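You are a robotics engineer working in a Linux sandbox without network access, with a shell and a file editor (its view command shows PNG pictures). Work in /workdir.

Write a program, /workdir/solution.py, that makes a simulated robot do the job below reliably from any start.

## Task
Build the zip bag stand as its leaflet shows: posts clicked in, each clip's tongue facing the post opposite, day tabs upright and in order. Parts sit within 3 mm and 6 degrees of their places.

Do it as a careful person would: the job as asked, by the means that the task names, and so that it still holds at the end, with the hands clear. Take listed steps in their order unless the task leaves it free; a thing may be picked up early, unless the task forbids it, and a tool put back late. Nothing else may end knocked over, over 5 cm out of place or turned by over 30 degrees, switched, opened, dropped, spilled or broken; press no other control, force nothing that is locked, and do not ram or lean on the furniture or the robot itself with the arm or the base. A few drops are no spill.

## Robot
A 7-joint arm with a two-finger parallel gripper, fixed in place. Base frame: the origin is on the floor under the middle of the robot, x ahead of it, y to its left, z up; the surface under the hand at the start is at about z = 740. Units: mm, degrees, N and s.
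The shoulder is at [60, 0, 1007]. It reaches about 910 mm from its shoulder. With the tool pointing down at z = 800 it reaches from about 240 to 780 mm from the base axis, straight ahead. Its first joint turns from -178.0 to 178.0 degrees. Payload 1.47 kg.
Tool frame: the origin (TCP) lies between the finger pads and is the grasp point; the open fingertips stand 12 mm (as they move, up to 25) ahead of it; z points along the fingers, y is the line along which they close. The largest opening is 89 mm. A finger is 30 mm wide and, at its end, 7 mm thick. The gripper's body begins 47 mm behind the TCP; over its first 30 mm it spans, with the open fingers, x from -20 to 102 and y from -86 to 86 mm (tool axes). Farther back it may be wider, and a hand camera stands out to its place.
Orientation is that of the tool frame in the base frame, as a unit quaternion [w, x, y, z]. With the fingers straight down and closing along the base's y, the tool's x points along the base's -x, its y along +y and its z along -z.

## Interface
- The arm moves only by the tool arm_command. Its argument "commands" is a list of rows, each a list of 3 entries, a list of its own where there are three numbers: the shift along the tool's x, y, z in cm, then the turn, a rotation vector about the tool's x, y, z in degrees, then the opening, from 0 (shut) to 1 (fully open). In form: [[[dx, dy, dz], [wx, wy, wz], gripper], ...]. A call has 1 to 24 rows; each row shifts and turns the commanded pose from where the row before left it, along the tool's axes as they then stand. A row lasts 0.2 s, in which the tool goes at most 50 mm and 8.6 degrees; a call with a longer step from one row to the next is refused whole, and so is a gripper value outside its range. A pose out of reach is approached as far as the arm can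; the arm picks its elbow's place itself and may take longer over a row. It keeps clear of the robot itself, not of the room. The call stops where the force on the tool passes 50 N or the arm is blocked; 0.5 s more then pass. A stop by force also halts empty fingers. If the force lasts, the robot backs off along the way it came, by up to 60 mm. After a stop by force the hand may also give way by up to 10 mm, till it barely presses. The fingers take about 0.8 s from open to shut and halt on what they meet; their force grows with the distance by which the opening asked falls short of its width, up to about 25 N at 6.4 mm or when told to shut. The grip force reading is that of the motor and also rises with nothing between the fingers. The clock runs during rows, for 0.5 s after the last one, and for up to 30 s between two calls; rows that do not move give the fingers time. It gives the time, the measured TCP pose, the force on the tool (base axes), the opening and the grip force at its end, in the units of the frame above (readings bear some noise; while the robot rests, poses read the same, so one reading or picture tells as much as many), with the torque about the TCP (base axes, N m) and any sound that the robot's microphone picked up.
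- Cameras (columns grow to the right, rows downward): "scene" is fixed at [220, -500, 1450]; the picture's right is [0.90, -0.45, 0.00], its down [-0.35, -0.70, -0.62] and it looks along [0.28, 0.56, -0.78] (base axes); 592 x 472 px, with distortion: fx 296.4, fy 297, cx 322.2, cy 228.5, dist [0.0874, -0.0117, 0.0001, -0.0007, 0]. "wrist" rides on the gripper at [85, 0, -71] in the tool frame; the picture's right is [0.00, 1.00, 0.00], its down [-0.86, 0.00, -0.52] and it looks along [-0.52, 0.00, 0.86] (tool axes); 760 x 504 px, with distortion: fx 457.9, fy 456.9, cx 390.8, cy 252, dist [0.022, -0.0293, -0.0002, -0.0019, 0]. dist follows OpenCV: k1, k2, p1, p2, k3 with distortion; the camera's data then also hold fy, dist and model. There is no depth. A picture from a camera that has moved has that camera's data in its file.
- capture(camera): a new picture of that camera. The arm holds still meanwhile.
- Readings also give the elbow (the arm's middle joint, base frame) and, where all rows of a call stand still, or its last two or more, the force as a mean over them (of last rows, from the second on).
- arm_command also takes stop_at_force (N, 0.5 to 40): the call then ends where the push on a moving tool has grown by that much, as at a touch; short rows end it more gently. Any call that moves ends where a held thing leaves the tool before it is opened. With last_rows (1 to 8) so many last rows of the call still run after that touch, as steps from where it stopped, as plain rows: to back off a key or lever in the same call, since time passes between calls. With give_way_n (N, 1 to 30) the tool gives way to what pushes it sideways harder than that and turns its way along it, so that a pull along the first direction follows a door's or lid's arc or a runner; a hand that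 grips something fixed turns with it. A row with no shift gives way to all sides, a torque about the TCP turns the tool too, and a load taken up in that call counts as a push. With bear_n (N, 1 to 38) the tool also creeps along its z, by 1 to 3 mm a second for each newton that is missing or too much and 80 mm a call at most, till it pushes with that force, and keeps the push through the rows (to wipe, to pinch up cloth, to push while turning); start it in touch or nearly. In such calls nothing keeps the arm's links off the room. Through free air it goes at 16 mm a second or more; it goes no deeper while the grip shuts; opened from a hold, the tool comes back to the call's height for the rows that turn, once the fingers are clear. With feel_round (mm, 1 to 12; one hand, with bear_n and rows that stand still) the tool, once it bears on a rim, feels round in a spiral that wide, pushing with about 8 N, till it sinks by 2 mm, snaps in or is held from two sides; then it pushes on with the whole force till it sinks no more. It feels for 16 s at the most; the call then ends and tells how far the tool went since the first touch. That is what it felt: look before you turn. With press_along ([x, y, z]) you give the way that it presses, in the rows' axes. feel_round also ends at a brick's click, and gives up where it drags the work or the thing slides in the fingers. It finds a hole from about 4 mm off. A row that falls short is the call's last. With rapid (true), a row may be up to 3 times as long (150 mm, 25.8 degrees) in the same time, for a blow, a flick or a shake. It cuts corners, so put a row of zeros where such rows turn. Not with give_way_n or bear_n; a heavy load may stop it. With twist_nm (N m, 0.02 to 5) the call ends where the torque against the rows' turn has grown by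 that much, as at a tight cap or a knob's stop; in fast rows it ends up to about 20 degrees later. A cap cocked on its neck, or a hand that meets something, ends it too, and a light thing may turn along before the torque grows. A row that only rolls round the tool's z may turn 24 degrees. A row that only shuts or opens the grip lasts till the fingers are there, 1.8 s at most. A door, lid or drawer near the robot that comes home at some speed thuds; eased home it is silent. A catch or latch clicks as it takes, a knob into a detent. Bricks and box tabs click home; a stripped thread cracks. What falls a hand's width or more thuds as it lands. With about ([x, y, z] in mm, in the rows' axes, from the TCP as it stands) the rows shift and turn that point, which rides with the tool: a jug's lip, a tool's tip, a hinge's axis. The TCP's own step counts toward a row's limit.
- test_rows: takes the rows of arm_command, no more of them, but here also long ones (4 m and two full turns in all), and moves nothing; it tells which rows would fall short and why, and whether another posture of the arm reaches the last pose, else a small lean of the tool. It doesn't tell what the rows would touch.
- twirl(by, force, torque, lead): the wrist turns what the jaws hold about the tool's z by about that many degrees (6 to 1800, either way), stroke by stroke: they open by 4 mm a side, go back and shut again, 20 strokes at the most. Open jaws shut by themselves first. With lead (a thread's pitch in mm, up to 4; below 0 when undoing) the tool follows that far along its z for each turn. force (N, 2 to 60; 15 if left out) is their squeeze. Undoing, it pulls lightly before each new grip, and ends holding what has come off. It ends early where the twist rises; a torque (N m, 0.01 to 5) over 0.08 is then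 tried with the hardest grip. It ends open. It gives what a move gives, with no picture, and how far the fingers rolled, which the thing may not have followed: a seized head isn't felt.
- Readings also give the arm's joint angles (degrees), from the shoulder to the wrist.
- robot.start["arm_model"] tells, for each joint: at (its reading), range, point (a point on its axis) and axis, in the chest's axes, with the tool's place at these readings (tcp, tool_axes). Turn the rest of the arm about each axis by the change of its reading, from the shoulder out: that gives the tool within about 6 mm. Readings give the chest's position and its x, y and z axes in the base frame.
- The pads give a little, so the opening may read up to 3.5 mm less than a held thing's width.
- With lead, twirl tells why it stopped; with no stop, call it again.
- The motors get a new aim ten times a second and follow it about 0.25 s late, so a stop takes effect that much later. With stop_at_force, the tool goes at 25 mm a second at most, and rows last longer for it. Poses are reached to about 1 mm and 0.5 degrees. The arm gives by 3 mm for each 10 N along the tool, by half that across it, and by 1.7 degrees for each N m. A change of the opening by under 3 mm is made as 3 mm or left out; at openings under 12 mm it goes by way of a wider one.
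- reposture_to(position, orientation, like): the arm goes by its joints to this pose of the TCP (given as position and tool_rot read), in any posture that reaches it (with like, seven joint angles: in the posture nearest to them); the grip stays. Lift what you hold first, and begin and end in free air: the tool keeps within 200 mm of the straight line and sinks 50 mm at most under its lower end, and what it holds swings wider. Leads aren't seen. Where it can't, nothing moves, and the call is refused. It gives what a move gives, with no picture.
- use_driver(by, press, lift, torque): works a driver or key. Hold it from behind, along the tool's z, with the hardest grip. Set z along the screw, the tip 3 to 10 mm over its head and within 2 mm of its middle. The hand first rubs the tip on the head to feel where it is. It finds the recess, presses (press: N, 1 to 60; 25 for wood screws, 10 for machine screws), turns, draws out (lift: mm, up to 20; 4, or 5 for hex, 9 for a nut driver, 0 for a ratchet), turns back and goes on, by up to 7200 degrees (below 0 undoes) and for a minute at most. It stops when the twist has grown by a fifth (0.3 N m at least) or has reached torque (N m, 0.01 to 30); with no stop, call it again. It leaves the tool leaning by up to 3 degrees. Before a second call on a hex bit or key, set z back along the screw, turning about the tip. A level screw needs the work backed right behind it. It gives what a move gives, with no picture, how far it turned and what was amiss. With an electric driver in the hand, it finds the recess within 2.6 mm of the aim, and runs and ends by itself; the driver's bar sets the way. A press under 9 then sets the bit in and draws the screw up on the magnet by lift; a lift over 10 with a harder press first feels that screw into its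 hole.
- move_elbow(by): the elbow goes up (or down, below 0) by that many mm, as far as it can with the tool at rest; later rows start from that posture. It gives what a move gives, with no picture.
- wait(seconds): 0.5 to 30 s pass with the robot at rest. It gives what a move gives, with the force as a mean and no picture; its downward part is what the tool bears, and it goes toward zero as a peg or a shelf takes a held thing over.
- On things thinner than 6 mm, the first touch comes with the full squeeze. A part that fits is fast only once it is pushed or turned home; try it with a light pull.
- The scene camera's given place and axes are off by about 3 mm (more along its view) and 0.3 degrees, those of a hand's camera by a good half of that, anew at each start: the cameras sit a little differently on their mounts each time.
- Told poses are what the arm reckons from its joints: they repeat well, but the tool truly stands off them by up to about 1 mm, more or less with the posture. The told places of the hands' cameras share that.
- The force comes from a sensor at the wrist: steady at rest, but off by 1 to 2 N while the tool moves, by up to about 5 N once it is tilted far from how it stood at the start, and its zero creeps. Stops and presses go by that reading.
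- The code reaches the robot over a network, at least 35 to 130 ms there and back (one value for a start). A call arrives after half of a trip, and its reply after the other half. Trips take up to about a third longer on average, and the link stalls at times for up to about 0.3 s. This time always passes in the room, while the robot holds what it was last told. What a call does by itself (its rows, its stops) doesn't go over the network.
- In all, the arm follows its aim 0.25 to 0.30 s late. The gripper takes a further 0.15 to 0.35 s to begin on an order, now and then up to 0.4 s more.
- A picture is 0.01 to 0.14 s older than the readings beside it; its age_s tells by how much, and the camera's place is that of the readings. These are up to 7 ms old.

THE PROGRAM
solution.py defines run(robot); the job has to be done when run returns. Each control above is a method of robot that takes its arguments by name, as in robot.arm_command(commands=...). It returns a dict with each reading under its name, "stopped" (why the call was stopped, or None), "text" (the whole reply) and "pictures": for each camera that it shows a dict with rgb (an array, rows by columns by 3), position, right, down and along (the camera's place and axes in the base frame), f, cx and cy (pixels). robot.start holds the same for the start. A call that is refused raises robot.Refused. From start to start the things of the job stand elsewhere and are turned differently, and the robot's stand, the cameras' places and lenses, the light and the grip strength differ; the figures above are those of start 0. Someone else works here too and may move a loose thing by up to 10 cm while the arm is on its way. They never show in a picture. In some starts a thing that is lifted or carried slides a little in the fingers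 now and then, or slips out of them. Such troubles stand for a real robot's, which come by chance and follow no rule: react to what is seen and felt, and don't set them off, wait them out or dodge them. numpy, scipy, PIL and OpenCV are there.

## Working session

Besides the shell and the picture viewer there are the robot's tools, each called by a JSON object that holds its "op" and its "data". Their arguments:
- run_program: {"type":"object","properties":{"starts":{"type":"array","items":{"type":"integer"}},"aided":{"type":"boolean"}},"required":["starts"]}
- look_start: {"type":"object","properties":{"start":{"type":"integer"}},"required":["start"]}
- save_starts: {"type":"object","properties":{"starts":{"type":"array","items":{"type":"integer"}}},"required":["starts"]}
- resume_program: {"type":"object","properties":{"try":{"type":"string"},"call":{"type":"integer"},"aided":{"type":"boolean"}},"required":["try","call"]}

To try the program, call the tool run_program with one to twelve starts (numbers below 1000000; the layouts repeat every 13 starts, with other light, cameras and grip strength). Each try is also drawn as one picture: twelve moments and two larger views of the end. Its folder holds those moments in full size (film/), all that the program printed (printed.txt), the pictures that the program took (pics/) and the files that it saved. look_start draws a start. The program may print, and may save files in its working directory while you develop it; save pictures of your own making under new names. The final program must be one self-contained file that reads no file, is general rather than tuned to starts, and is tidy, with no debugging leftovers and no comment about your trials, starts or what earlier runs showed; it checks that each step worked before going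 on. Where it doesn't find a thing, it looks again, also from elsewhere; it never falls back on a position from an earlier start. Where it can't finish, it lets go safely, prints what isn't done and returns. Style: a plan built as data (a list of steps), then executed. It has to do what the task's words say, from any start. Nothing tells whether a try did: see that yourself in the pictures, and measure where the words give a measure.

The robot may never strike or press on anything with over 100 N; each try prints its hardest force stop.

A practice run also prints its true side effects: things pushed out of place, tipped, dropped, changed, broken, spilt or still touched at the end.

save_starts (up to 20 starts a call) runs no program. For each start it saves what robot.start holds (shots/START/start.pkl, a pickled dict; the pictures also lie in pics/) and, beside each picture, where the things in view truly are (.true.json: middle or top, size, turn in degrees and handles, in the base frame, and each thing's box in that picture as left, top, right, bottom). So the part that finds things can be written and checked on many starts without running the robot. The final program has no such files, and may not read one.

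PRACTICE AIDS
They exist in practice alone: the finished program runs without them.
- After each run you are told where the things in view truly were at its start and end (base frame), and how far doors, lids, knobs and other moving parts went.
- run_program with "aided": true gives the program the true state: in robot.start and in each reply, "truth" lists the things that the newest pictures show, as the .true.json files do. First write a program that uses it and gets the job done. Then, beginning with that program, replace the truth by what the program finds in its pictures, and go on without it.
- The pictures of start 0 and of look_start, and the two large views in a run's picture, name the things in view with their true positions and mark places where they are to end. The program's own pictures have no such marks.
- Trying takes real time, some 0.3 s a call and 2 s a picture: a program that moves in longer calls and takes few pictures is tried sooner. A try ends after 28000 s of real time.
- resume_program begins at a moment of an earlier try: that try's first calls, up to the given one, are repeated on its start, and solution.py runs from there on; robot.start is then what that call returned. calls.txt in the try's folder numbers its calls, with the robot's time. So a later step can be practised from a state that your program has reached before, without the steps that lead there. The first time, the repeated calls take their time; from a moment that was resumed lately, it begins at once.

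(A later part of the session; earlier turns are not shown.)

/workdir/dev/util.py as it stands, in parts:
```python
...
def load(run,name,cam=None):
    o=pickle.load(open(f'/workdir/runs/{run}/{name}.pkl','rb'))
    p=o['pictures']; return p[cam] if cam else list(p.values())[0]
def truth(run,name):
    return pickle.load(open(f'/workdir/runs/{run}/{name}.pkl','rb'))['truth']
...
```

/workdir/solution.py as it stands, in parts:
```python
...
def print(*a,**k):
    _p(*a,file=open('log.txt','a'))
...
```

View /workdir/tmp/a.png

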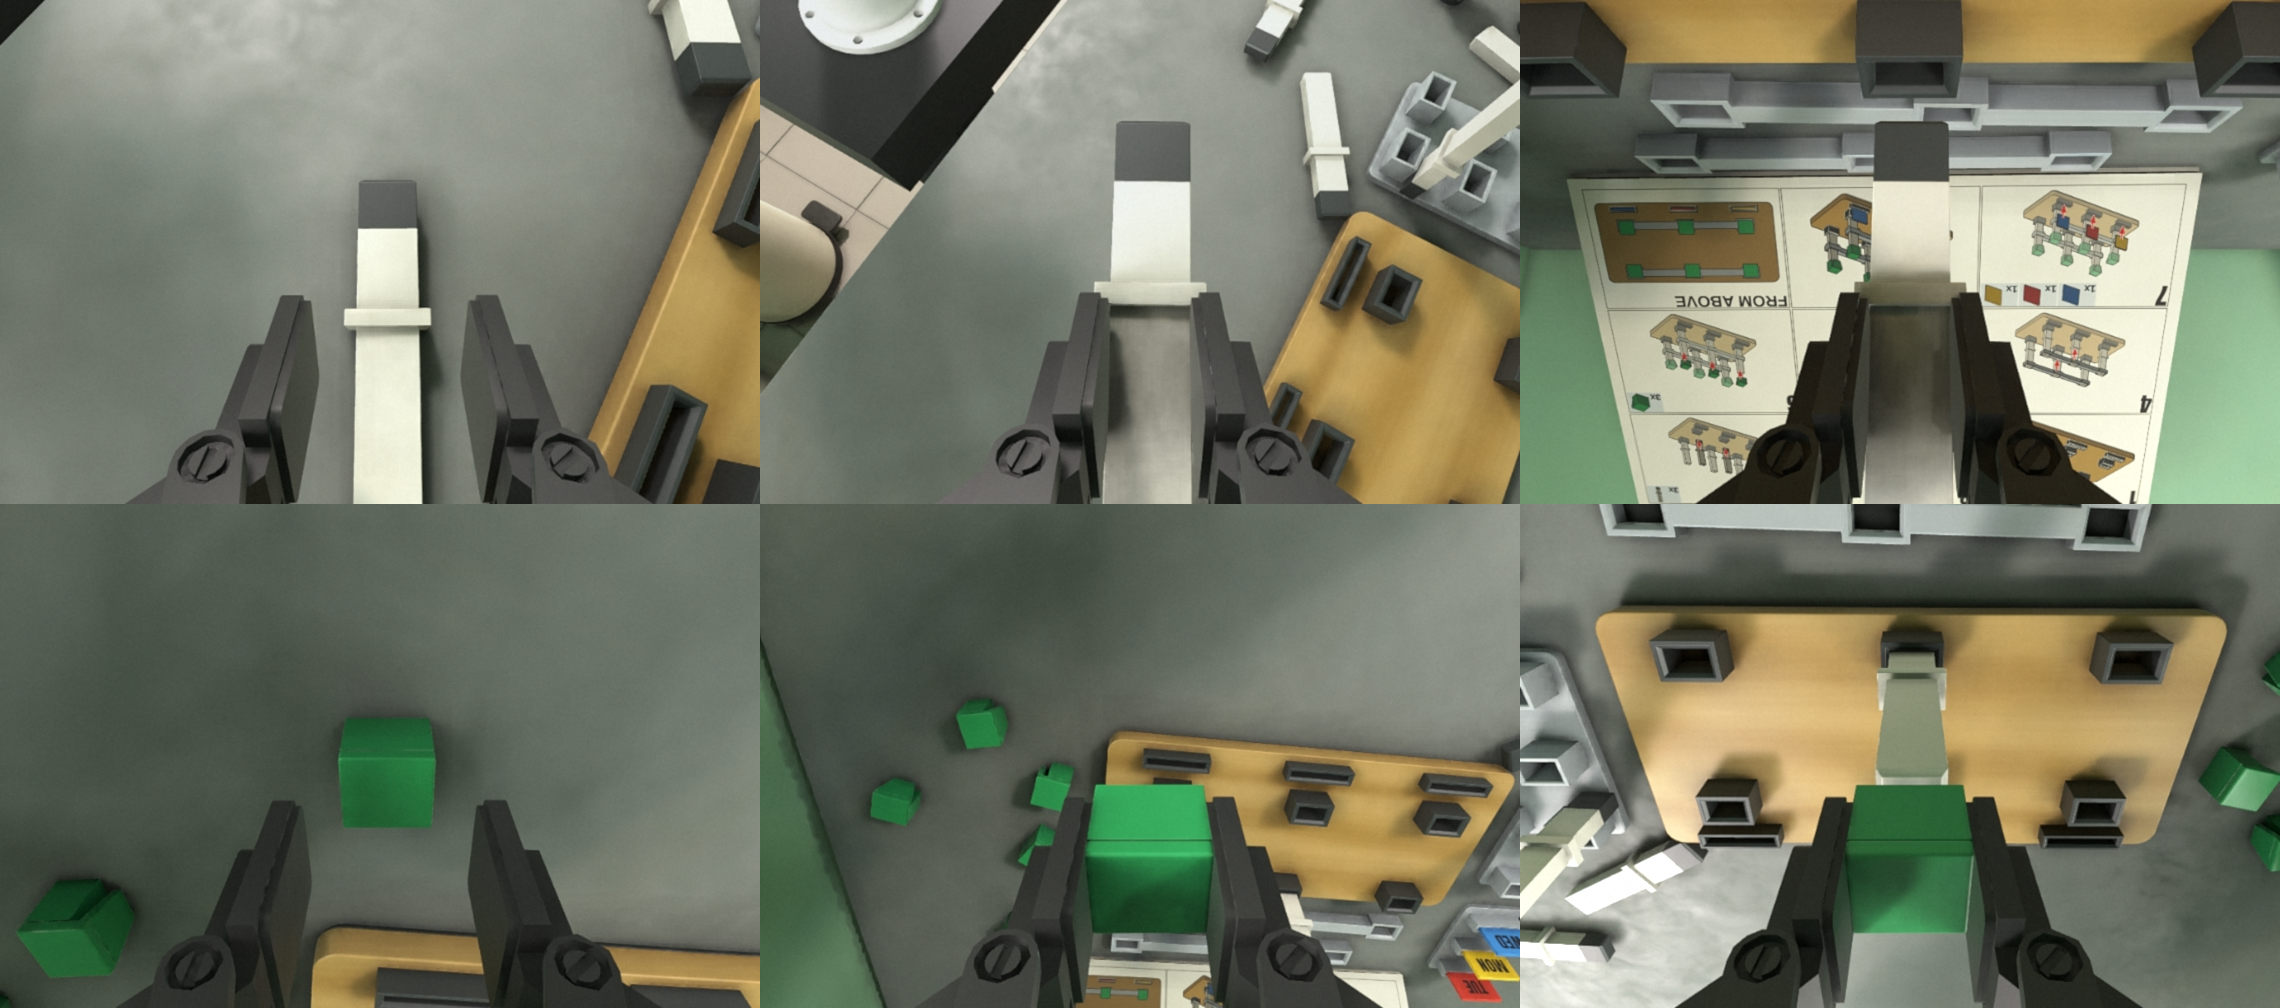

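View /workdir/tmp/b.png

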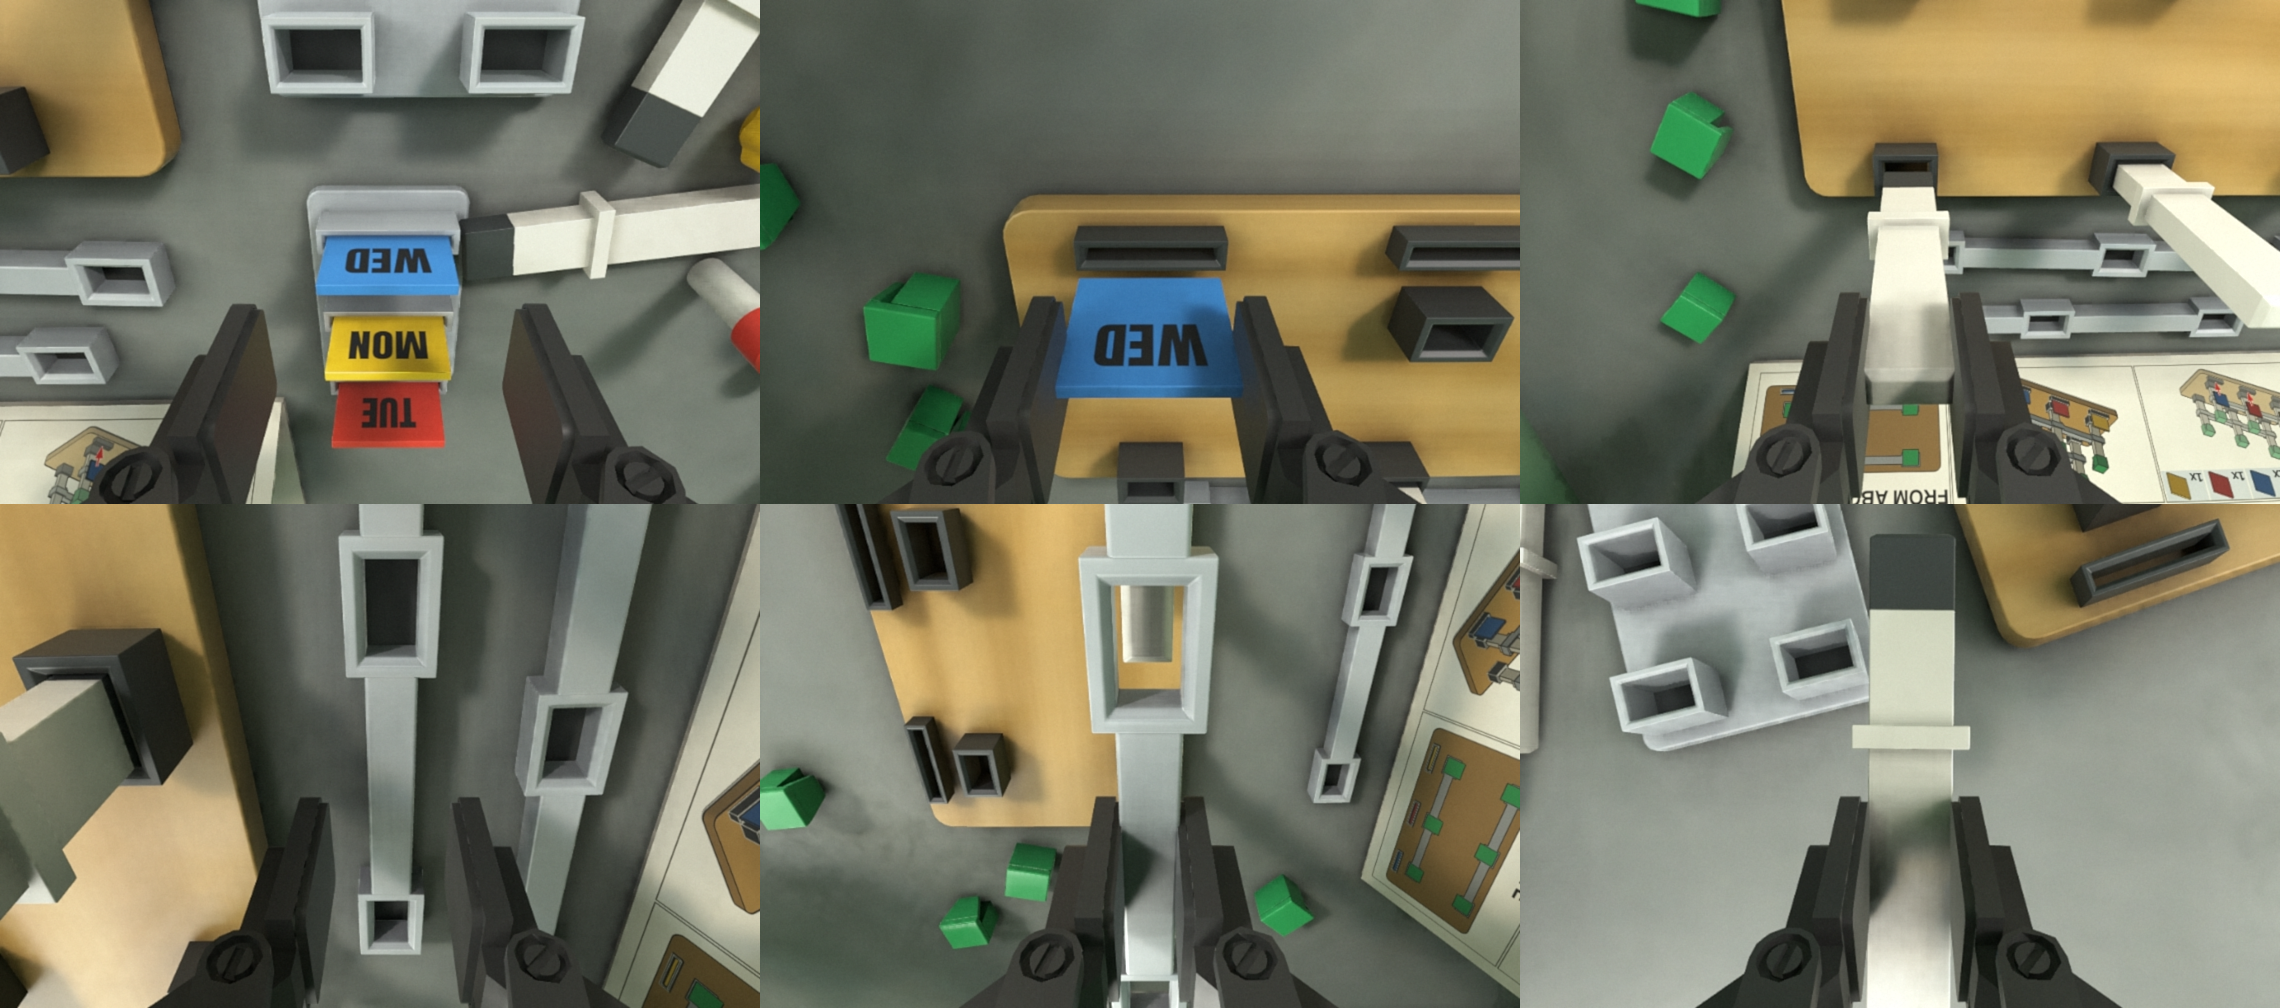

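View /workdir/tmp/c.png

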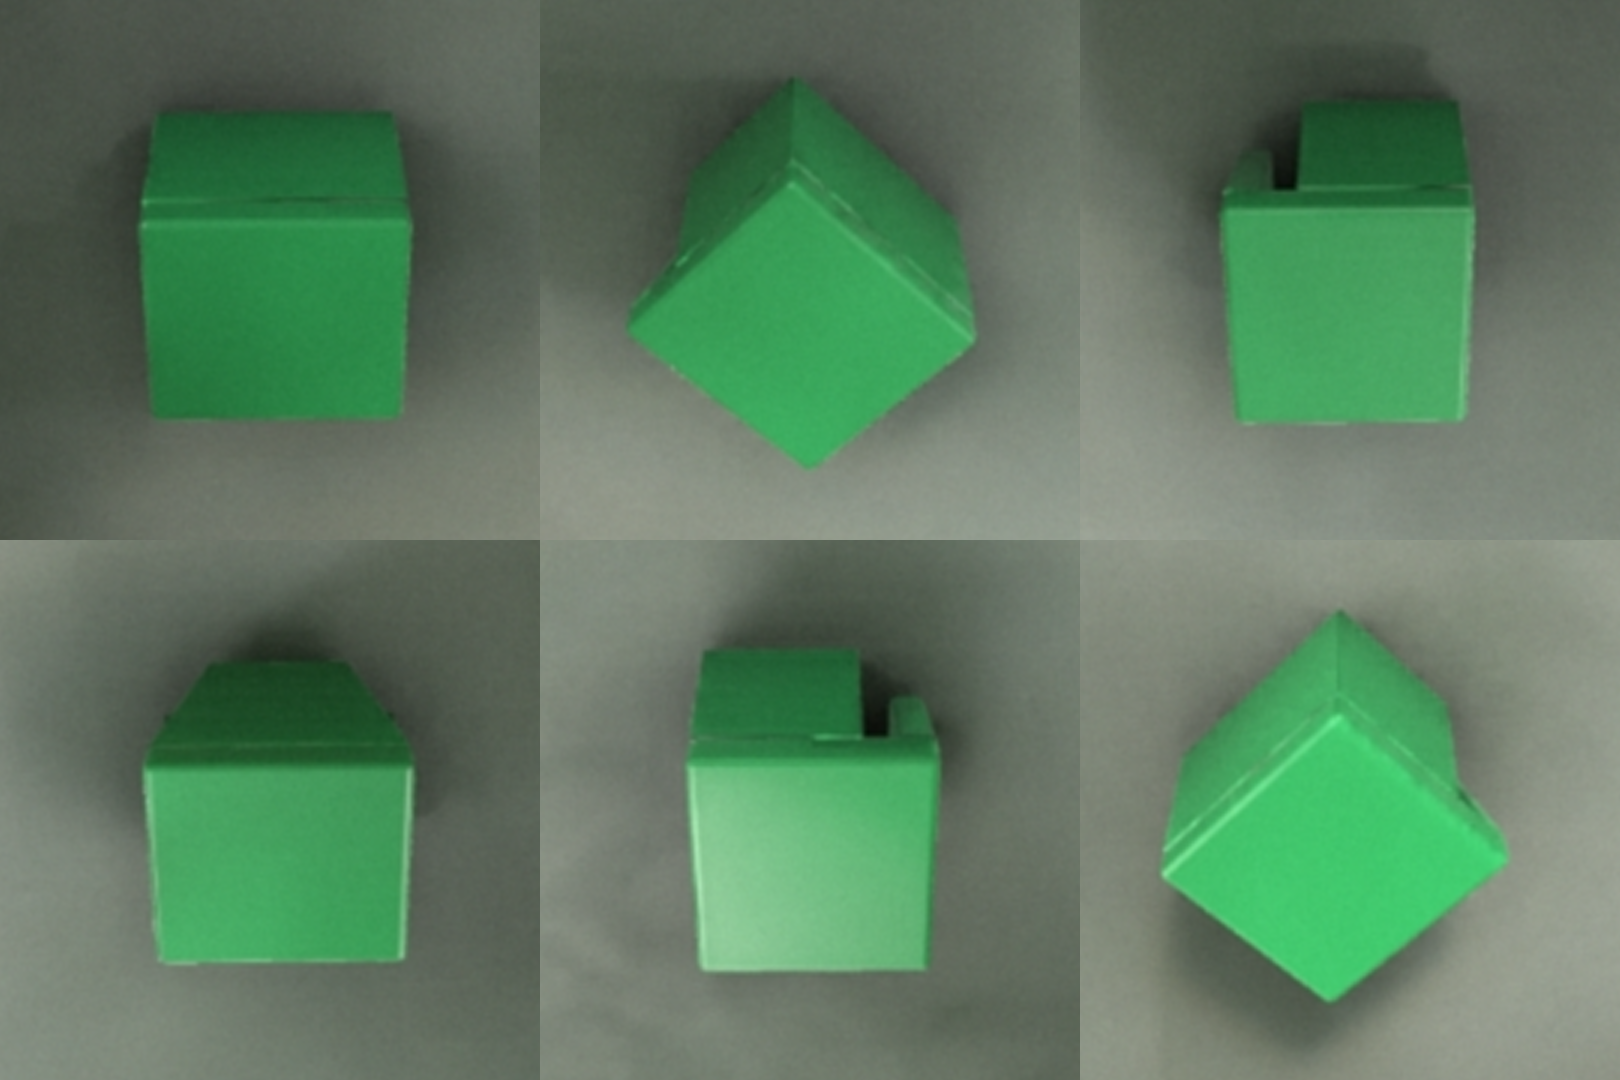

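```bash
cd /workdir && cut -c1-230 runs/006_start0/printed.txt | sed -e 's/  */ /g' | head -120
```

```text
(no output)
```

```bash
cd /workdir && cut -c1-230 runs/007_start0/printed.txt | sed -e 's/  */ /g' | head -120; cat runs/007_start0/calls.txt | head -20; python3 -c "
import json
for t in json.load(open('runs/004_start0/truth.json')): print(t)" | cut -c1-260
```

```text
1 1.4 s arm_command
2 5.1 s reposture_to
3 6.7 s arm_command
4 8.1 s arm_command
5 9.5 s arm_command
6 11.3 s arm_command
7 17.9 s reposture_to
8 19.1 s arm_command
9 19.2 s capture
10 20.9 s arm_command
11 21.7 s arm_command
12 22.6 s arm_command
13 23.4 s arm_command
14 24.2 s arm_command
15 25.0 s arm_command
16 25.8 s arm_command
17 25.9 s capture
18 26.7 s arm_command
19 28.1 s arm_command
20 29.1 s arm_command
{'name': 'grey rail', 'centre': [718.0, -132.0, 747.0], 'size': [264.0, 24.0, 14.0], 'yaw': -91.0, 'tilt': 0, 'foot_top_z': [740.0, 754.0]}
{'name': 'grey rail', 'centre': [769.0, -171.0, 747.0], 'size': [264.0, 24.0, 14.0], 'yaw': -89.0, 'tilt': 0, 'foot_top_z': [740.0, 754.0]}
{'name': 'green bag clip', 'centre': [567.0, -364.0, 753.0], 'size': [29.0, 27.0, 27.0], 'yaw': -13.0, 'tilt': 0, 'foot_top_z': [740.0, 767.0]}
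{'name': 'green bag clip', 'centre': [754.0, -400.0, 753.0], 'size': [29.0, 27.0, 27.0], 'yaw': 47.0, 'tilt': 0, 'foot_top_z': [740.0, 767.0]}
{'name': 'green bag clip', 'centre': [596.0, -498.0, 753.0], 'size': [29.0, 27.0, 27.0], 'yaw': -105.0, 'tilt': 0, 'foot_top_z': [740.0, 767.0]}
{'name': 'green bag clip', 'centre': [640.0, -375.0, 753.0], 'size': [29.0, 27.0, 27.0], 'yaw': 146.0, 'tilt': 0, 'foot_top_z': [740.0, 767.0]}
{'name': 'green bag clip', 'centre': [512.0, -417.0, 753.0], 'size': [29.0, 27.0, 27.0], 'yaw': -169.0, 'tilt': 0, 'foot_top_z': [740.0, 767.0]}
{'name': 'green bag clip', 'centre': [420.0, -298.0, 753.0], 'size': [29.0, 27.0, 27.0], 'yaw': 96.0, 'tilt': 0, 'foot_top_z': [740.0, 767.0]}
{'name': 'yellow day tab', 'centre': [735.0, 95.0, 769.0], 'size': [45.0, 4.0, 46.0], 'yaw': -90.0, 'tilt': 0, 'foot_top_z': [746.0, 792.0]}
{'name': 'red day tab', 'centre': [773.0, 95.0, 769.0], 'size': [45.0, 4.0, 46.0], 'yaw': -90.0, 'tilt': 0, 'foot_top_z': [746.0, 792.0]}
{'name': 'blue day tab', 'centre': [697.0, 95.0, 769.0], 'size': [45.0, 4.0, 46.0], 'yaw': -90.0, 'tilt': 0, 'foot_top_z': [746.0, 792.0]}
{'name': 'white post', 'centre': [699.0, 188.0, 749.0], 'size': [30.0, 18.0, 130.0], 'yaw': -174.0, 'tilt': 93, 'foot_top_z': [737.0, 761.0]}
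{'name': 'white post', 'centre': [471.0, 62.0, 749.0], 'size': [30.0, 18.0, 130.0], 'yaw': -150.0, 'tilt': 92, 'foot_top_z': [737.0, 760.0]}
{'name': 'white post', 'centre': [545.0, 62.0, 813.0], 'size': [30.0, 18.0, 130.0], 'yaw': 87.0, 'tilt': 0, 'foot_top_z': [748.0, 878.0]}
{'name': 'white post', 'centre': [387.0, 174.0, 749.0], 'size': [30.0, 18.0, 130.0], 'yaw': 180.0, 'tilt': 92, 'foot_top_z': [737.0, 760.0]}
{'name': 'white post', 'centre': [438.0, -158.0, 749.0], 'size': [30.0, 18.0, 130.0], 'yaw': 30.0, 'tilt': 92, 'foot_top_z': [737.0, 760.0]}
```

```bash
cd /workdir && ls runs/006_start0 runs/007_start0; for f in runs/006_start0/log.txt runs/007_start0/log.txt; do cut -c1-220 $f | sed -e 's/  */ /g' -e 's/angerr/ae/' -e 's/None//' | grep -v '^ \[\]' | head -75; done; tail -c 600 solution.py; head -c 400 solution.py
```

```text
runs/006_start0:
above.pkl
aboves.pkl
cabove.pkl
calls.txt
cdone.pkl
cheld.pkl
cpre.pkl
done.pkl
end.pkl
film
film.png
held0.pkl
held1.pkl
in.pkl
log.txt
pics
pre.pkl
printed.txt
solution.py
tabove.pkl
tdone.pkl
theld.pkl
tpre.pkl

runs/007_start0:
aabove.pkl
adone.pkl
ain.pkl
babove.pkl
bdone.pkl
calls.txt
drop.pkl
film
film.png
log.txt
pics
printed.txt
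rabove.pkl
rdone.pkl
rheld.pkl
rin.pkl
rpre.pkl
sabove.pkl
sdone.pkl
sheld.pkl
skew.pkl
solution.py
spre.pkl
grip 0.45 39.9 0.0 [0.0, 0.0, 0.0] 
jump [ 446.2 -172.2 916.7] -> [ 446.2 -172.2 916.6] ae 0.22  F [-0.8, -0.7, 1.0] like [ -54. 31. 24. 91. 11. 102. -150.] q [-53.9, 30.9, 23.7, 91.1, 10.7, 101.8, -150.4] dt 3.7
go [ 446.2 -172.2 806.7] -> [ 446.7 -172. 806.1] ae 0.47  F [-0.6, -0.6, 0.7] w 39.9 q [-52.3, 40.6, 21.7, 95.1, 7.8, 89.1, -153.4] t 6.3
go [ 446.2 -172.2 766.7] -> [ 446.6 -172. 767.4] ae 0.38  F [-0.9, -0.5, 1.5] w 39.9 q [-51.5, 44.3, 20.9, 95.7, 6.6, 84.3, -153.9] t 8.6
 ['moment: [-0.01, -0.09, -0.09]', 'gripper_force: 0.0']
grip 0 22.1 24.7 [-1.2, -1.5, 3.2] 
go [ 446.2 -172.2 966.7] -> [ 445.7 -172.7 966.4] ae 0.19  F [-0.7, -0.4, 0.3] w 22.1 q [-54.4, 28.2, 24.3, 86.9, 12.1, 108.4, -149.0] t 11.8
 ['moment: [-0.02, -0.1, -0.07]', 'gripper_force: 24.7']
jump [ 634. -149.6 989.7] -> [ 634.2 -149.7 989.1] ae 0.12  F [0.5, -0.4, 0.9] like [ 29. 5. -42. 125. 60. 13. 113.] q [20.6, 4.3, -33.5, 125.2, 58.9, 12.7, 114.1] dt 6.6
go [ 634. -149.6 874.7] -> [ 634.2 -149.9 876. ] ae 0.12  F [0.7, -0.5, 1.1] w 22.1 q [19.5, 20.2, -33.2, 121.3, 105.6, 16.7, 73.2] t 19.6
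 truth [([699.0, 188.0, 749.0], -174.0, 93), ([471.0, 62.0, 749.0], -150.0, 92), ([545.0, 62.0, 813.0], 87.0, 0), ([387.0, 174.0, 749.0], 180.0, 92), ([654.0, -150.0, 860.0], 90.0, 1)]
go [ 634. -149.6 857.7] -> [ 634.3 -149. 857.5] ae 0.16  F [0.6, -0.5, 1.0] w 22.1 q [19.2, 22.9, -33.1, 120.7, 110.9, 18.1, 68.8] t 21.1
 ['moment: [0.04, 0.19, 0.05]', 'gripper_force: 24.5']
go [ 634. -149.6 853.7] -> [ 633.2 -150. 853.1] ae 0.16  F [0.7, -1.2, 0.9] w 22.1 q [19.0, 23.4, -33.2, 120.7, 112.0, 18.5, 67.7] t 21.9
 ['moment: [-0.06, 0.24, 0.02]', 'gripper_force: 24.9']
go [ 634. -149.6 849.7] -> [ 633.4 -149.7 850. ] ae 0.37  F [0.2, -2.0, 1.3] w 22.1 q [19.0, 23.9, -33.1, 120.5, 112.4, 18.8, 67.1] t 22.7
 ['moment: [-0.11, 0.25, 0.0]', 'gripper_force: 24.8']
go [ 634. -149.6 847.7] -> [ 634.2 -150. 847.5] ae 0.32  F [0.4, -2.6, 1.5] w 22.1 q [18.6, 24.3, -33.0, 120.4, 112.2, 19.1, 67.7] t 23.6
 ['moment: [-0.14, 0.25, -0.02]', 'gripper_force: 25.2']
go [ 634. -149.6 845.7] -> [ 633.9 -149.4 845. ] ae 0.34  F [-0.4, -2.0, 1.4] w 22.1 q [19.0, 24.7, -33.1, 120.3, 114.5, 19.0, 65.5] t 24.4
 ['moment: [-0.07, 0.3, 0.04]', 'gripper_force: 25.2']
go [ 634. -149.6 843.7] -> [ 633.9 -149.6 844.5] ae 0.21  F [-0.6, -2.7, 1.9] w 22.1 q [18.9, 24.8, -33.1, 120.3, 114.5, 19.2, 65.6] t 25.2
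 ['moment: [-0.12, 0.27, 0.02]', 'gripper_force: 24.2']
go [ 634. -149.6 841.7] -> [ 634.1 -150.3 841.2] ae 0.47  F [0.4, -3.4, 0.9] w 22.1 q [18.3, 25.3, -32.9, 120.2, 113.4, 19.9, 66.4] t 26.0
 ['moment: [-0.19, 0.23, -0.01]', 'gripper_force: 24.8']
go [ 634. -149.6 839.7] -> [ 634.1 -149.6 840.1] ae 0.37  F [-1.0, -3.5, 2.1] w 22.1 q [18.6, 25.5, -32.9, 120.1, 114.6, 19.4, 66.0] t 26.8
 ['moment: [-0.2, 0.28, 0.01]', 'gripper_force: 24.6']
go [ 634. -149.6 837.7] -> [ 633.7 -149.2 839.8] ae 0.38  F [-2.8, -1.8, 6.5] w 22.1 q [18.8, 25.5, -33.1, 120.2, 116.0, 19.7, 64.2] t 27.6
 ['moment: [-0.07, 0.3, -0.01]', 'gripper_force: 25.2']
go [ 634. -149.6 835.7] -> [ 633.9 -149.8 839.6] ae 0.38  F [-3.8, -2.3, 11.1] w 22.1 q [18.5, 25.5, -33.0, 120.2, 115.7, 20.1, 64.6] t 28.4
 ['moment: [-0.09, 0.28, 0.05]', 'gripper_force: 24.9']
 truth [([471.0, 62.0, 749.0], -150.0, 92), ([545.0, 62.0, 813.0], 87.0, 0), ([387.0, 174.0, 749.0], 180.0, 92), ([654.0, -149.0, 824.0], 90.0, 1)]
grip 0.45 39.9 0.2 [0.6, -0.5, 1.3] 
go [ 591.2 -149.5 882.1] -> [ 592.4 -148.6 875.8] ae 0.51  F [0.5, -0.3, 1.1] w 39.9 q [19.8, 13.2, -33.7, 128.8, 108.8, 15.4, 66.7] t 31.8
go [ 592.4 -148.6 975.8] -> [ 592.1 -148.5 975.7] ae 0.19  F [0.7, -0.4, 1.1] w 39.9 q [20.5, -2.8, -32.9, 133.9, 60.5, 8.9, 110.2] t 33.1
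 truth [([471.0, 62.0, 749.0], -150.0, 92), ([545.0, 62.0, 813.0], 87.0, 0), ([387.0, 174.0, 749.0], 180.0, 92), ([653.0, -150.0, 824.0], 90.0, 0)]
grip 0.5 44.1 0.1 [0.9, -0.5, 1.2] 
jump [ 420.2 -297.7 1001. ] -> [ 419.6 -298.8 1001.2] ae 0.31  F [-0.5, -0.3, -0.1] like [-40. -2. 0. 113. 0. 68. 134.] q [-16.1, -1.7, -23.4, 113.1, -0.6, 68.5, 135.0] dt 2.0
go [ 420.2 -297.7 811. ] -> [ 420.3 -297.3 811.3] ae 0.45  F [0.3, 0.2, -0.1] w 44.1 q [-17.6, 14.5, -22.0, 128.3, 8.6, 38.7, 127.9] t 37.8
go [ 420.2 -297.7 771. ] -> [ 420.1 -297.4 770.5] ae 0.22  F [0.1, 0.2, 0.1] w 44.1 q [-18.9, 20.2, -20.3, 128.9, 12.7, 32.8, 125.4] t 40.1
grip 0 28.8 24.5 [0.2, 0.1, -0.3] 
go [ 420.2 -297.7 1001. ] -> [ 419.9 -296.1 1001.4] ae 0.16  F [0.2, 0.3, 0.0] w 28.8 q [-14.5, -2.1, -24.6, 113.4, -0.9, 68.5, 135.5] t 43.9
jump [ 648.4 -149.6 1026. ] -> [ 648.6 -149.3 1025.6] ae 0.23  F [0.0, 0.3, -0.2] like [-22. 28. 11. 70. -5. 82. -12.] q [-20.3, 27.7, 8.7, 70.4, -4.0, 82.3, -11.8] dt 4.0
go [ 648.4 -149.6 931. ] -> [ 649.1 -149.6 932.1] ae 0.28  F [0.0, 0.2, -0.1] w 28.8 q [-20.5, 28.8, 8.2, 84.0, -4.2, 67.6, -12.0] t 49.9
go [ 648.4 -149.6 918. ] -> [ 647.8 -150. 918.2] ae 0.28  F [0.1, 0.3, 0.0] w 28.8 q [-20.6, 29.1, 8.1, 85.8, -4.3, 65.5, -12.0] t 51.1
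 ['moment: [-0.06, 0.01, 0.0]', 'gripper_force: 24.9']
go [ 648.4 -149.6 914. ] -> [ 649. -149.5 913.9] ae 0.62  F [-0.2, 0.0, -0.1] w 28.8 q [-20.4, 29.1, 8.0, 86.6, -4.4, 64.1, -11.3] t 51.9
 ['moment: [-0.01, -0.02, 0.0]', 'gripper_force: 25.3']
go [ 648.4 -149.6 910. ] -> [ 647.9 -149.8 908.8] ae 0.28  F [-0.1, 0.3, -0.1] w 28.8 q [-20.6, 29.6, 8.0, 86.7, -4.4, 64.1, -11.9] t 53.5
 ['moment: [-0.04, -0.01, 0.0]', 'gripper_force: 24.7']
go [ 648.4 -149.6 906. ] -> [ 648. -149.8 906.3] ae 0.38  F [0.2, 0.2, 0.0] w 28.8 q [-20.5, 29.7, 7.9, 86.8, -4.3, 63.8, -11.4] t 54.4
 ['moment: [-0.04, 0.03, -0.01]', 'gripper_force: 25.3']
go [ 648.4 -149.6 902. ] -> [ 649.1 -148.9 902.4] ae 0.36  F [0.0, 0.0, 0.1] w 28.8 q [-20.4, 30.1, 8.0, 87.0, -4.4, 63.3, -11.8] t 55.2
 ['moment: [-0.01, 0.0, 0.0]', 'gripper_force: 25.2']
go [ 648.4 -149.6 899. ] -> [ 648.5 -150.2 899.3] ae 0.62  F [0.2, 0.2, -0.1] w 28.8 q [-20.4, 29.8, 7.8, 88.0, -4.5, 62.1, -11.3] t 56.0
 ['moment: [-0.03, 0.04, 0.0]', 'gripper_force: 24.7']
go [ 648.4 -149.6 896. ] -> [ 648.3 -149.9 897.7] ae 0.26  F [0.2, 0.0, 2.9] w 28.8 q [-20.5, 30.1, 7.9, 87.8, -4.5, 62.4, -11.8] t 56.8
 ['moment: [-0.04, 0.04, -0.01]', 'gripper_force: 24.4']
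go [ 648.4 -149.6 894. ] -> [ 650. -149.3 897.7] ae 0.26  F [-0.5, -0.3, 7.7] w 28.8 q [-20.4, 30.4, 7.9, 87.3, -4.5, 62.5, -11.7] t 57.7
 ['moment: [-0.06, -0.02, -0.01]', 'gripper_force: 24.7']
go [ 648.4 -149.6 892. ] -> [ 650.1 -149.3 897.5] ae 0.54  F [-0.4, 0.3, 13.5] w 28.8 q [-20.2, 30.3, 7.7, 87.6, -4.6, 62.2, -11.1] t 58.5
 ['moment: [-0.04, -0.01, 0.0]', 'gripper_force: 24.8']
grip 0.5 44.3 0.0 [0.2, 0.2, 0.1] 
go [ 650. -149.7 977.8] -> [ 647.9 -149.6 964.6] ae 0.87  F [0.2, 0.2, 0.1] w 44.3 q [-20.1, 28.1, 7.8, 79.7, -3.7, 73.2, -11.8] t 62.6
 truth [([567.0, -364.0, 753.0], -13.0, 0), ([754.0, -400.0, 753.0], 47.0, 0), ([596.0, -498.0, 753.0], -105.0, 0), ([640.0, -375.0, 753.0], 146.0, 0), ([512.0, -417.0, 753.0], -169.0, 0), ([649.0, -149.0, 881.0], -90.0
grip 0.7 62.4 0.0 [0.2, 0.1, 0.1] 
jump [ 696.5 95.1 1027. ] -> [ 696.6 95.4 1026.7] ae 0.26  F [0.1, 0.0, -0.1] like [ -20. 55. 74. 49. -54. 101. -152.] q [-19.4, 53.6, 69.7, 49.7, -50.2, 99.9, -152.9] dt 3.5
go [696.5 95.1 837. ] -> [696.3 95.2 838.1] ae 0.16  F [-0.1, -0.1, -0.1] w 62.4 q [-30.1, 62.3, 65.7, 75.5, -56.1, 76.4, -144.7] t 69.8
go [696.5 95.1 797. ] -> [696.5 95.5 795.9] ae 0.16  F [0.2, 0.0, 0.0] w 62.4 q [-30.0, 66.0, 64.3, 76.7, -59.3, 73.0, -143.5] t 72.2
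grip 0 44.7 24.6 [0.1, 0.2, 0.0] 
go [696.5 95.1 827. ] -> [696.7 95.3 827.3] ae 0.26  F [0.1, 0.1, -0.4] w 44.7 q [-30.3, 63.4, 65.6, 76.0, -57.1, 75.4, -144.4] t 75.5
 ['moment: [-0.02, 0.03, 0.0]', 'gripper_force: 24.5']
go [ 696.5 95.1 1027. ] -> [ 696.7 96. 1026.9] ae 0.53  F [0.2, 0.1, -0.3] w 44.7 q [-19.0, 53.1, 68.4, 49.6, -49.1, 99.6, -153.6] t 77.2
jump [ 524.4 -264.6 1039. ] -> [ 524.3 -264.2 1038.7] ae 0.16  F [-0.1, 0.2, -0.1] like [-12. 12. -20. 92. 4. 78. 147.] q [-12.1, 11.7, -19.8, 91.5, 4.0, 77.7, 147.6] dt 6.7
go [ 524.4 -264.6 834. ] -> [ 524.8 -265.6 835.1] ae 0.11  F [0.0, -0.2, 0.3] w 44.7 q [-12.7, 22.7, -18.4, 111.4, 9.6, 47.4, 143.6] t 85.5
grip 0.45 39.9 0.0 [0.0, 0.0, 0.0] 
jump [ 446.2 -172.2 996.7] -> [ 446.9 -172.3 996.8] ae 0.20  F [-0.8, -0.6, 0.7] like [ -55. 27. 25. 83. 13. 113. -147.] q [-54.3, 27.4, 24.6, 83.0, 12.8, 112.8, -147.4] dt 3.7
go [ 446.2 -172.2 786.7] -> [ 446.7 -172. 786.2] ae 0.26  F [-0.5, -0.4, 1.0] w 39.9 q [-51.7, 42.5, 21.1, 95.4, 7.2, 86.8, -153.5] t 6.7
go [ 446.2 -172.2 766.7] -> [ 446.1 -172.1 767. ] ae 0.19  F [-1.9, -0.8, 3.2] w 39.7 q [-51.4, 44.6, 20.7, 95.4, 6.6, 84.7, -153.9] t 8.1
grip 0 22.1 24.8 [0.2, -1.6, 4.7] 
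go [ 446.2 -172.2 996.7] -> [ 446. -171.6 996.8] ae 0.19  F [-0.6, -1.0, 0.1] w 22.1 q [-54.1, 27.2, 24.4, 83.4, 12.9, 112.7, -147.5] t 11.3
jump [ 634. -149.6 989.7] -> [ 633.5 -149.3 989.8] ae 0.18  F [0.7, -0.4, 1.0] like [ 29. 5. -42. 125. 60. 13. 113.] q [22.8, 4.2, -35.6, 125.4, 59.2, 12.4, 114.0] dt 6.6
go [ 634. -149.6 867.7] -> [ 634.6 -150.5 868.1] ae 0.31  F [0.8, -0.6, 1.3] w 22.1 q [19.5, 21.5, -33.5, 120.9, 108.0, 17.5, 70.9] t 19.1
go [ 634. -149.6 839.7] -> [ 633.8 -150.1 841. ] ae 0.33  F [0.1, -0.5, 3.5] w 22.1 q [19.0, 25.4, -33.5, 120.2, 115.4, 19.9, 64.7] t 20.9
go [ 634. -149.6 835.7] -> [ 633.6 -150.3 840.7] ae 0.55  F [-2.8, 0.3, 10.3] w 22.1 q [18.9, 25.5, -33.5, 120.3, 115.9, 20.2, 64.2] t 21.7
go [ 634. -149.6 832.7] -> [ 634. -150.4 840.5] ae 0.65  F [-4.0, 0.1, 14.8] w 22.1 q [18.9, 25.6, -33.6, 120.3, 116.7, 20.4, 63.6] t 22.6
go [ 634. -149.6 829.7] -> [ 634.5 -150. 839.1] ae 1.16  F [-4.0, 0.9, 17.3] w 22.1 q [19.0, 25.8, -33.8, 120.3, 118.2, 20.9, 62.1] t 23.4
 ['heard: snap'] ['heard']
go [ 634. -149.6 826.7] -> [ 634.5 -150.1 839. ] ae 1.42  F [-7.1, 2.0, 22.5] w 22.1 q [19.0, 25.9, -33.9, 120.3, 118.6, 21.1, 61.7] t 24.2
go [ 634. -149.6 823.7] -> [ 634.5 -150.1 838.9] ae 1.57  F [-8.3, 2.4, 25.4] w 22.1 q [19.0, 25.9, -33.9, 120.4, 119.2, 21.3, 61.2] t 25.0
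go [ 634. -149.6 820.7] -> [ 634.5 -150.1 838.8] ae 1.78  F [-10.7, 3.2, 30.6] w 22.1 q [19.0, 26.0, -34.0, 120.4, 119.5, 21.5, 60.8] t 25.8
 truth [([699.0, 188.0, 749.0], -174.0, 93), ([471.0, 62.0, 749.0], -150.0, 92), ([545.0, 62.0, 813.0], 87.0, 0), ([387.0, 174.0, 749.0], 180.0, 92), ([655.0, -150.0, 823.0], 90.0, 1)]
go [ 634. -149.6 839.7] -> [ 634.7 -150. 839.2] ae 0.55  F [2.5, -1.5, 1.1] w 22.1 q [18.7, 25.7, -33.3, 120.2, 116.8, 20.3, 63.4] t 26.7
grip 0.45 39.9 0.0 [0.7, -0.5, 1.3] 
go [ 584. -149.8 888.3] -> [ 584.1 -149.3 887.4] ae 0.24  F [0.8, -0.5, 1.2] w 39.9 q [20.3, 9.9, -34.0, 130.6, 106.4, 14.0, 67.6] t 29.1
go [ 584.1 -149.3 987.4] -> [ 583.7 -149. 987.2] ae 0.18  F [0.7, -0.3, 1.2] w 39.9 q [18.3, -6.1, -31.2, 136.0, 53.3, 8.5, 115.8] t 30.5
 truth [([699.0, 188.0, 749.0], -174.0, 93), ([471.0, 62.0, 749.0], -150.0, 92), ([545.0, 62.0, 813.0], 87.0, 0), ([387.0, 174.0, 749.0], 180.0, 92), ([653.0, -150.0, 823.0], 90.0, 0)]
grip 0.45 39.9 0.0 [0.7, -0.4, 1.2] 
jump [386.5 191.9 996.7] -> [386.4 192.6 996.9] ae 0.29  F [0.1, 1.9, -1.2] like [ 62. 8. -13. 108. -28. 101. 142.] q [59.4, 8.1, -10.3, 108.1, -28.2, 101.2, 142.8] dt 2.6
go [386.5 191.9 786.7] -> [386.4 192.4 786.6] ae 0.30  F [0.1, 2.1, -1.1] w 39.9 q [58.3, 28.0, -11.2, 118.1, -26.3, 73.5, 153.5] t 35.6
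go [386.5 191.9 766.7] -> [385.8 191.7 767.1] ae 0.17  F [0.0, 1.5, 0.7] w 39.9 q [58.0, 30.5, -11.1, 118.1, -26.3, 71.2, 154.3] t 37.1
grip 0 22.1 25.2 [-1.5, 2.5, 4.0] 
go [386.5 191.9 996.7] -> [386.1 191.8 996.8] ae 0.11  F [0.2, 1.9, -1.4] w 22.1 q [59.9, 8.2, -10.8, 108.1, -28.1, 101.3, 142.7] t 40.3
jump [634. -34.6 989.7] -> [633.8 -34.5 989.4] ae 0.42  F [0.7, -0.3, 0.9] like [-96. -2. 96. 133. 36. 2. 146.] q [-94.5, -2.5, 95.1, 133.2, 36.8, 2.3, 145.0] dt 3.9
go [634. -34.6 867.7] -> [634.7 -35. 867.2] ae 0.14  F [0.4, -0.4, 0.7] w 22.1 q [-135.5, -23.3, 136.3, 122.4, 120.2, 10.3, 72.9] t 45.9
go [634. -34.6 839.7] -> [634.4 -35.3 844. ] ae 0.24  F [-2.1, 0.2, 8.9] w 22.1 q [-134.1, -27.9, 133.9, 122.4, 127.0, 14.5, 68.7] t 47.8
grip 0.45 39.9 0.1 [0.6, -0.4, 1.4] 
go [584.5 -35.6 893.5] -> [584.2 -35.4 893.4] ae 0.14  F [0.5, -0.6, 1.4] w 39.9 q [-125.5, -10.6, 128.3, 130.9, 123.3, 4.3, 64.9] t 50.9
go [584.2 -35.4 993.4] -> [584.5 -35.1 991.3] ae 0.38  F [0.5, -0.1, 1.6] w 39.9 q [-175.9, 9.3, 175.7, 144.4, 25.5, -0.5, 154.0] t 52.6
grip 0 0.0 19.7 [0.7, -0.4, 1.2] 
jump [652.4 -34.6 973. ] -> [652.3 -34.8 972.9] ae 0.18  F [0.1, 0.1, -0.1] like [-144. -35. 125. 83. 29. 77. 70.] q [-141.7, -37.0, 120.8, 82.6, 31.9, 78.2, 67.7] dt 2.5
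go [652.4 -34.6 923. ] -> [653. -34.6 923.4] ae 0.26  F [0.2, 0.2, 0.3] w 0.0 q [-140.8, -39.8, 121.6, 87.9, 35.1, 72.2, 65.7] t 57.7
go [652.4 -34.6 888. ] -> [654.5 -35.3 912.8] ae 0.98 stopped in row 1: the force on the tool changed by as much as was asked; the commanded pose now lies on the row's line, as far along as the tool got F [-4.5, 1.6,
 ['heard: snap', "stopped in row 1: the force on the tool changed by as much as was asked; the commanded pose now lies on the row's line, as far along as the tool got"] ['heard']
go [652.4 -34.6 973. ] -> [653.4 -35.5 972.5] ae 0.26  F [0.0, 0.1, 0.5] w 0.0 q [-141.5, -37.3, 120.4, 82.6, 32.3, 78.1, 67.7] t 61.0
 truth [([699.0, 188.0, 749.0], -174.0, 93), ([471.0, 62.0, 749.0], -150.0, 92), ([545.0, 62.0, 813.0], 87.0, 0), ([653.0, -35.0, 823.0], 90.0, 0), ([653.0, -150.0, 823.0], 90.0, 0)]
grip 0.5 44.1 0.1 [0.0, 0.1, 0.0] 
jump [ 544.6 62.3 1033. ] -> [ 544.7 62.2 1032.7] ae 0.36  F [0.1, 0.4, 0.1] like [ 111. -33. -84. 102. -33. 83. -145.] q [110.7, -33.7, -83.7, 101.9, -33.6, 83.6, -144.3] dt 5.8
go [544.6 62.3 913. ] -> [544.3 63. 913.4] ae 0.34  F [0.2, 0.1, 0.1] w 44.1 q [114.1, -38.5, -94.1, 115.0, -41.9, 68.3, -139.8] t 69.7
go [544.6 62.3 883. ] -> [544.4 62.5 883. ] ae 0.34  F [0.0, 0.3, 0.1] w 44.1 q [116.1, -40.1, -97.9, 117.1, -44.7, 64.8, -138.4] t 70.5
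grip 0 22.1 24.8 [0.1, 0.3, 0.1] 
go [ 544.6 62.3 1053. ] -> [ 544.6 62.4 1052.5] ae 0.18  F [-0.1, 0.2, -0.1] w 22.1 q [111.2, -32.6, -83.3, 98.8, -32.3, 86.3, -145.6] t 73.4
refused [ 652.4 -264.6 1063. ] [-15. 53. -40. 26. 33. 106. 148.] it found no way there; nothing moved
go [ 652.4 -264.6 921. ] -> [ 652.2 -263.4 921.8] ae 0.32  F [0.2, -0.1, -0.1] w 22.1 q [117.9, -72.7, -87.9, 65.4, -75.0, 99.1, -175.1] t 76.8
go [ 652.4 -264.6 863. ] -> [ 654.1 -265.4 883.9] ae 0.94  F [-1.9, -2.6, 27.0] w 22.1 q [115.7, -75.6, -89.6, 69.7, -77.0, 94.6, -173.7] t 79.8
 ['heard: snap'] ['heard']
go [ 652.4 -264.6 893. ] -> [ 652.2 -263. 889.5] ae 0.49  F [-0.2, 1.7, -9.3] w 22.1 q [115.8, -74.8, -89.7, 69.8, -76.2, 95.3, -173.8] t 80.8
grip 0.5 44.1 0.1 [0.0, 0.2, 0.0] 
go [ 652.4 -264.6 993. ] -> [ 652.4 -264.2 949.8] ae 0.36  F [0.0, 0.1, 0.1] w 44.1 q [121.2, -80.5, -70.9, 62.0, -90.5, 111.0, -175.3] t 84.7
 truth [([699.0, 188.0, 749.0], -174.0, 93), ([471.0, 62.0, 749.0], -150.0, 92), ([652.0, -264.0, 823.0], 90.0, 0), ([653.0, -34.0, 823.0], 90.0, 0), ([652.0, -149.0, 823.0], 90.0, 0)]
grip 0.35 30.9 0.1 [-0.1, 0.2, -0.1] 
jump [ 716.2 -189.3 967. ] -> [ 716.6 -188.8 967.5] ae 0.31  F [0.1, 0.0, 0.1] like [ 150. -56. -141. 39. -31. 92. -95.] q [149.4, -57.0, -136.8, 38.3, -35.3, 92.8, -94.0] dt 2.4
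go [ 716.2 -189.3 797. ] -> [ 716.6 -189.2 797.5] ae 0.27  F [0.2, 0.1, 0.2] w 30.9 q [141.7, -61.9, -138.3, 61.8, -39.2, 69.2, -88.0] t 89.8
go [ 716.2 -189.3 767. ] -> [ 716.8 -189. 767.3] ae 0.19  F [0.0, 0.2, 0.2] w 30.9 q [141.7, -64.6, -138.7, 62.2, -40.8, 66.4, -87.4] t 91.7
grip 0 14.1 25.5 [-0.1, 0.3, 0.1] 
go [ 716.2 -189.3 967. ] -> [ 716. -189.4 967.3] ae 0.07  F [0.0, 0.0, -0.3] w 14.1 q [148.4, -57.2, -134.7, 39.0, -36.7, 92.9, -93.7] t 94.9
go [ 652.4 -207.1 991. ] -> [ 652.4 -205.8 989.6] ae 0.18  F [0.1, 0.6, -0.7] w 14.1 q [130.8, -40.6, -130.4, 68.1, -29.9, 83.6, -93.8] t 96.0
go [ 652.4 -207.1 923. ] -> [ 652.5 -206.8 923.6] ae 0.27  F [-0.3, 0.2, 0.0] w 14.1 q [127.7, -43.1, -129.8, 77.1, -33.1, 74.5, -91.3] t 97.0
go [ 652.4 -207.1 911. ] -> [ 652.3 -207.1 911. ] ae 0.14  F [0.2, 0.0, -0.2] w 14.1 q [128.5, -43.1, -131.9, 78.3, -32.2, 72.6, -91.6] t 98.2
go [ 652.4 -207.1 901. ] -> [ 652.4 -207. 900.9] ae 0.18  F [0.0, 0.0, -0.4] w 14.1 q [128.3, -43.7, -132.0, 79.2, -32.8, 71.4, -91.2] t 99.2
go [ 652.4 -207.1 881. ] -> [ 652.2 -207.2 880.3] ae 0.14  F [0.2, 0.1, -0.3] w 14.1 q [128.0, -45.0, -132.2, 80.8, -34.1, 69.1, -90.4] t 100.6
go [ 652.4 -207.1 861. ] -> [ 652.2 -206.9 861. ] ae 0.18  F [0.0, 0.1, -0.4] w 14.1 q [127.9, -46.5, -132.6, 82.0, -35.5, 67.0, -89.7] t 102.0
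go [ 652.4 -207.1 846. ] -> [ 652.7 -207. 845.5] ae 0.18  F [0.0, 0.0, -0.4] w 14.1 q [127.9, -47.7, -133.0, 82.7, -36.6, 65.5, -89.1] t 103.2
go [ 652.4 -207.1 838. ] -> [ 652.7 -206.8 840.9] ae 0.18  F [-0.7, 0.2, 3.8] w 14.1 q [127.8, -48.1, -133.0, 83.1, -37.0, 64.8, -88.8] t 104.2
go [ 652.4 -207.1 833. ] -> [ 653.1 -206.9 840.9] ae 0.23  F [-5.8, 2.7, 12.8] w 14.1 q [128.8, -47.6, -134.4, 82.8, -35.7, 64.5, -89.4] t 105.0
 truth [([653.0, -150.0, 821.0], -90.0, 0), ([769.0, -171.0, 747.0], -89.0, 0)]
go [ 652.4 -207.1 841. ] -> [ 651.8 -207.1 840.7] ae 0.18  F [-0.1, 0.6, 0.7] w 14.1 q [128.4, -47.4, -134.2, 83.3, -35.8, 64.4, -89.4] t 105.9
grip 0.35 31.3 0.1 [0.1, 0.0, 0.2] 
go [ 652.4 -207.1 991. ] -> [ 652.5 -206.7 990.2] ae 0.18  F [0.5, -0.2, 0.0] w 31.3 q [130.5, -40.9, -129.9, 67.9, -30.3, 83.9, -93.8] t 108.5
 truth [([652.0, -150.0, 821.0], -90.0, 0), ([769.0, -171.0, 747.0], -89.0, 0)]
e'),'rail')
    # skewed grasp of the post at 471,62
    P=H([470.6,62.3,749],rot([0,0,1],-150+40)@rot([1,0,0],92.3))
    phi=np.radians(60); d=np.array([np.sin(phi),0,np.cos(phi)]); zp=-d; yp=np.cross(zp,xp)
    G=H(np.array([-7,0,19])+d*(90-65),np.array([xp,yp,zp]).T); T=P@np.linalg.inv(G)
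    if T[2,2]>0: G=G@H([0,0,0],rot([0,0,1],180)); T=P@np.linalg.inv(G)
    T[:3,3]+=25*(rot([0,0,1],-150)@[0,-1,0]-rot([0,0,1],-110)@[0,-1,0])
    a.grip(0.8); jp(T,200); to(T,30); to(T,0,stop_at_force=5); a.grip(0); to(T,60); tr(a.snap('skew'),'post')
    a.grip(1); snd(a.last); tr(a.snap('drop'),'post')
_p=print
def print(*a,**k):
    _p(*a,file=open('log.txt','a'))
import numpy as np, cv2, pickle, os, time
from scipy.spatial.transform import Rotation as Rot
def quat2R(q):
    return Rot.from_quat([q[1],q[2],q[3],q[0]]).as_matrix()
def R2quat(R):
    x,y,z,w=Rot.from_matrix(R).as_quat(); return [w,x,y,z]
def rot(axis,deg):
    a=np.array(axis,float); return Rot.from_rotvec(a/np.linalg.norm(a)*np.
```

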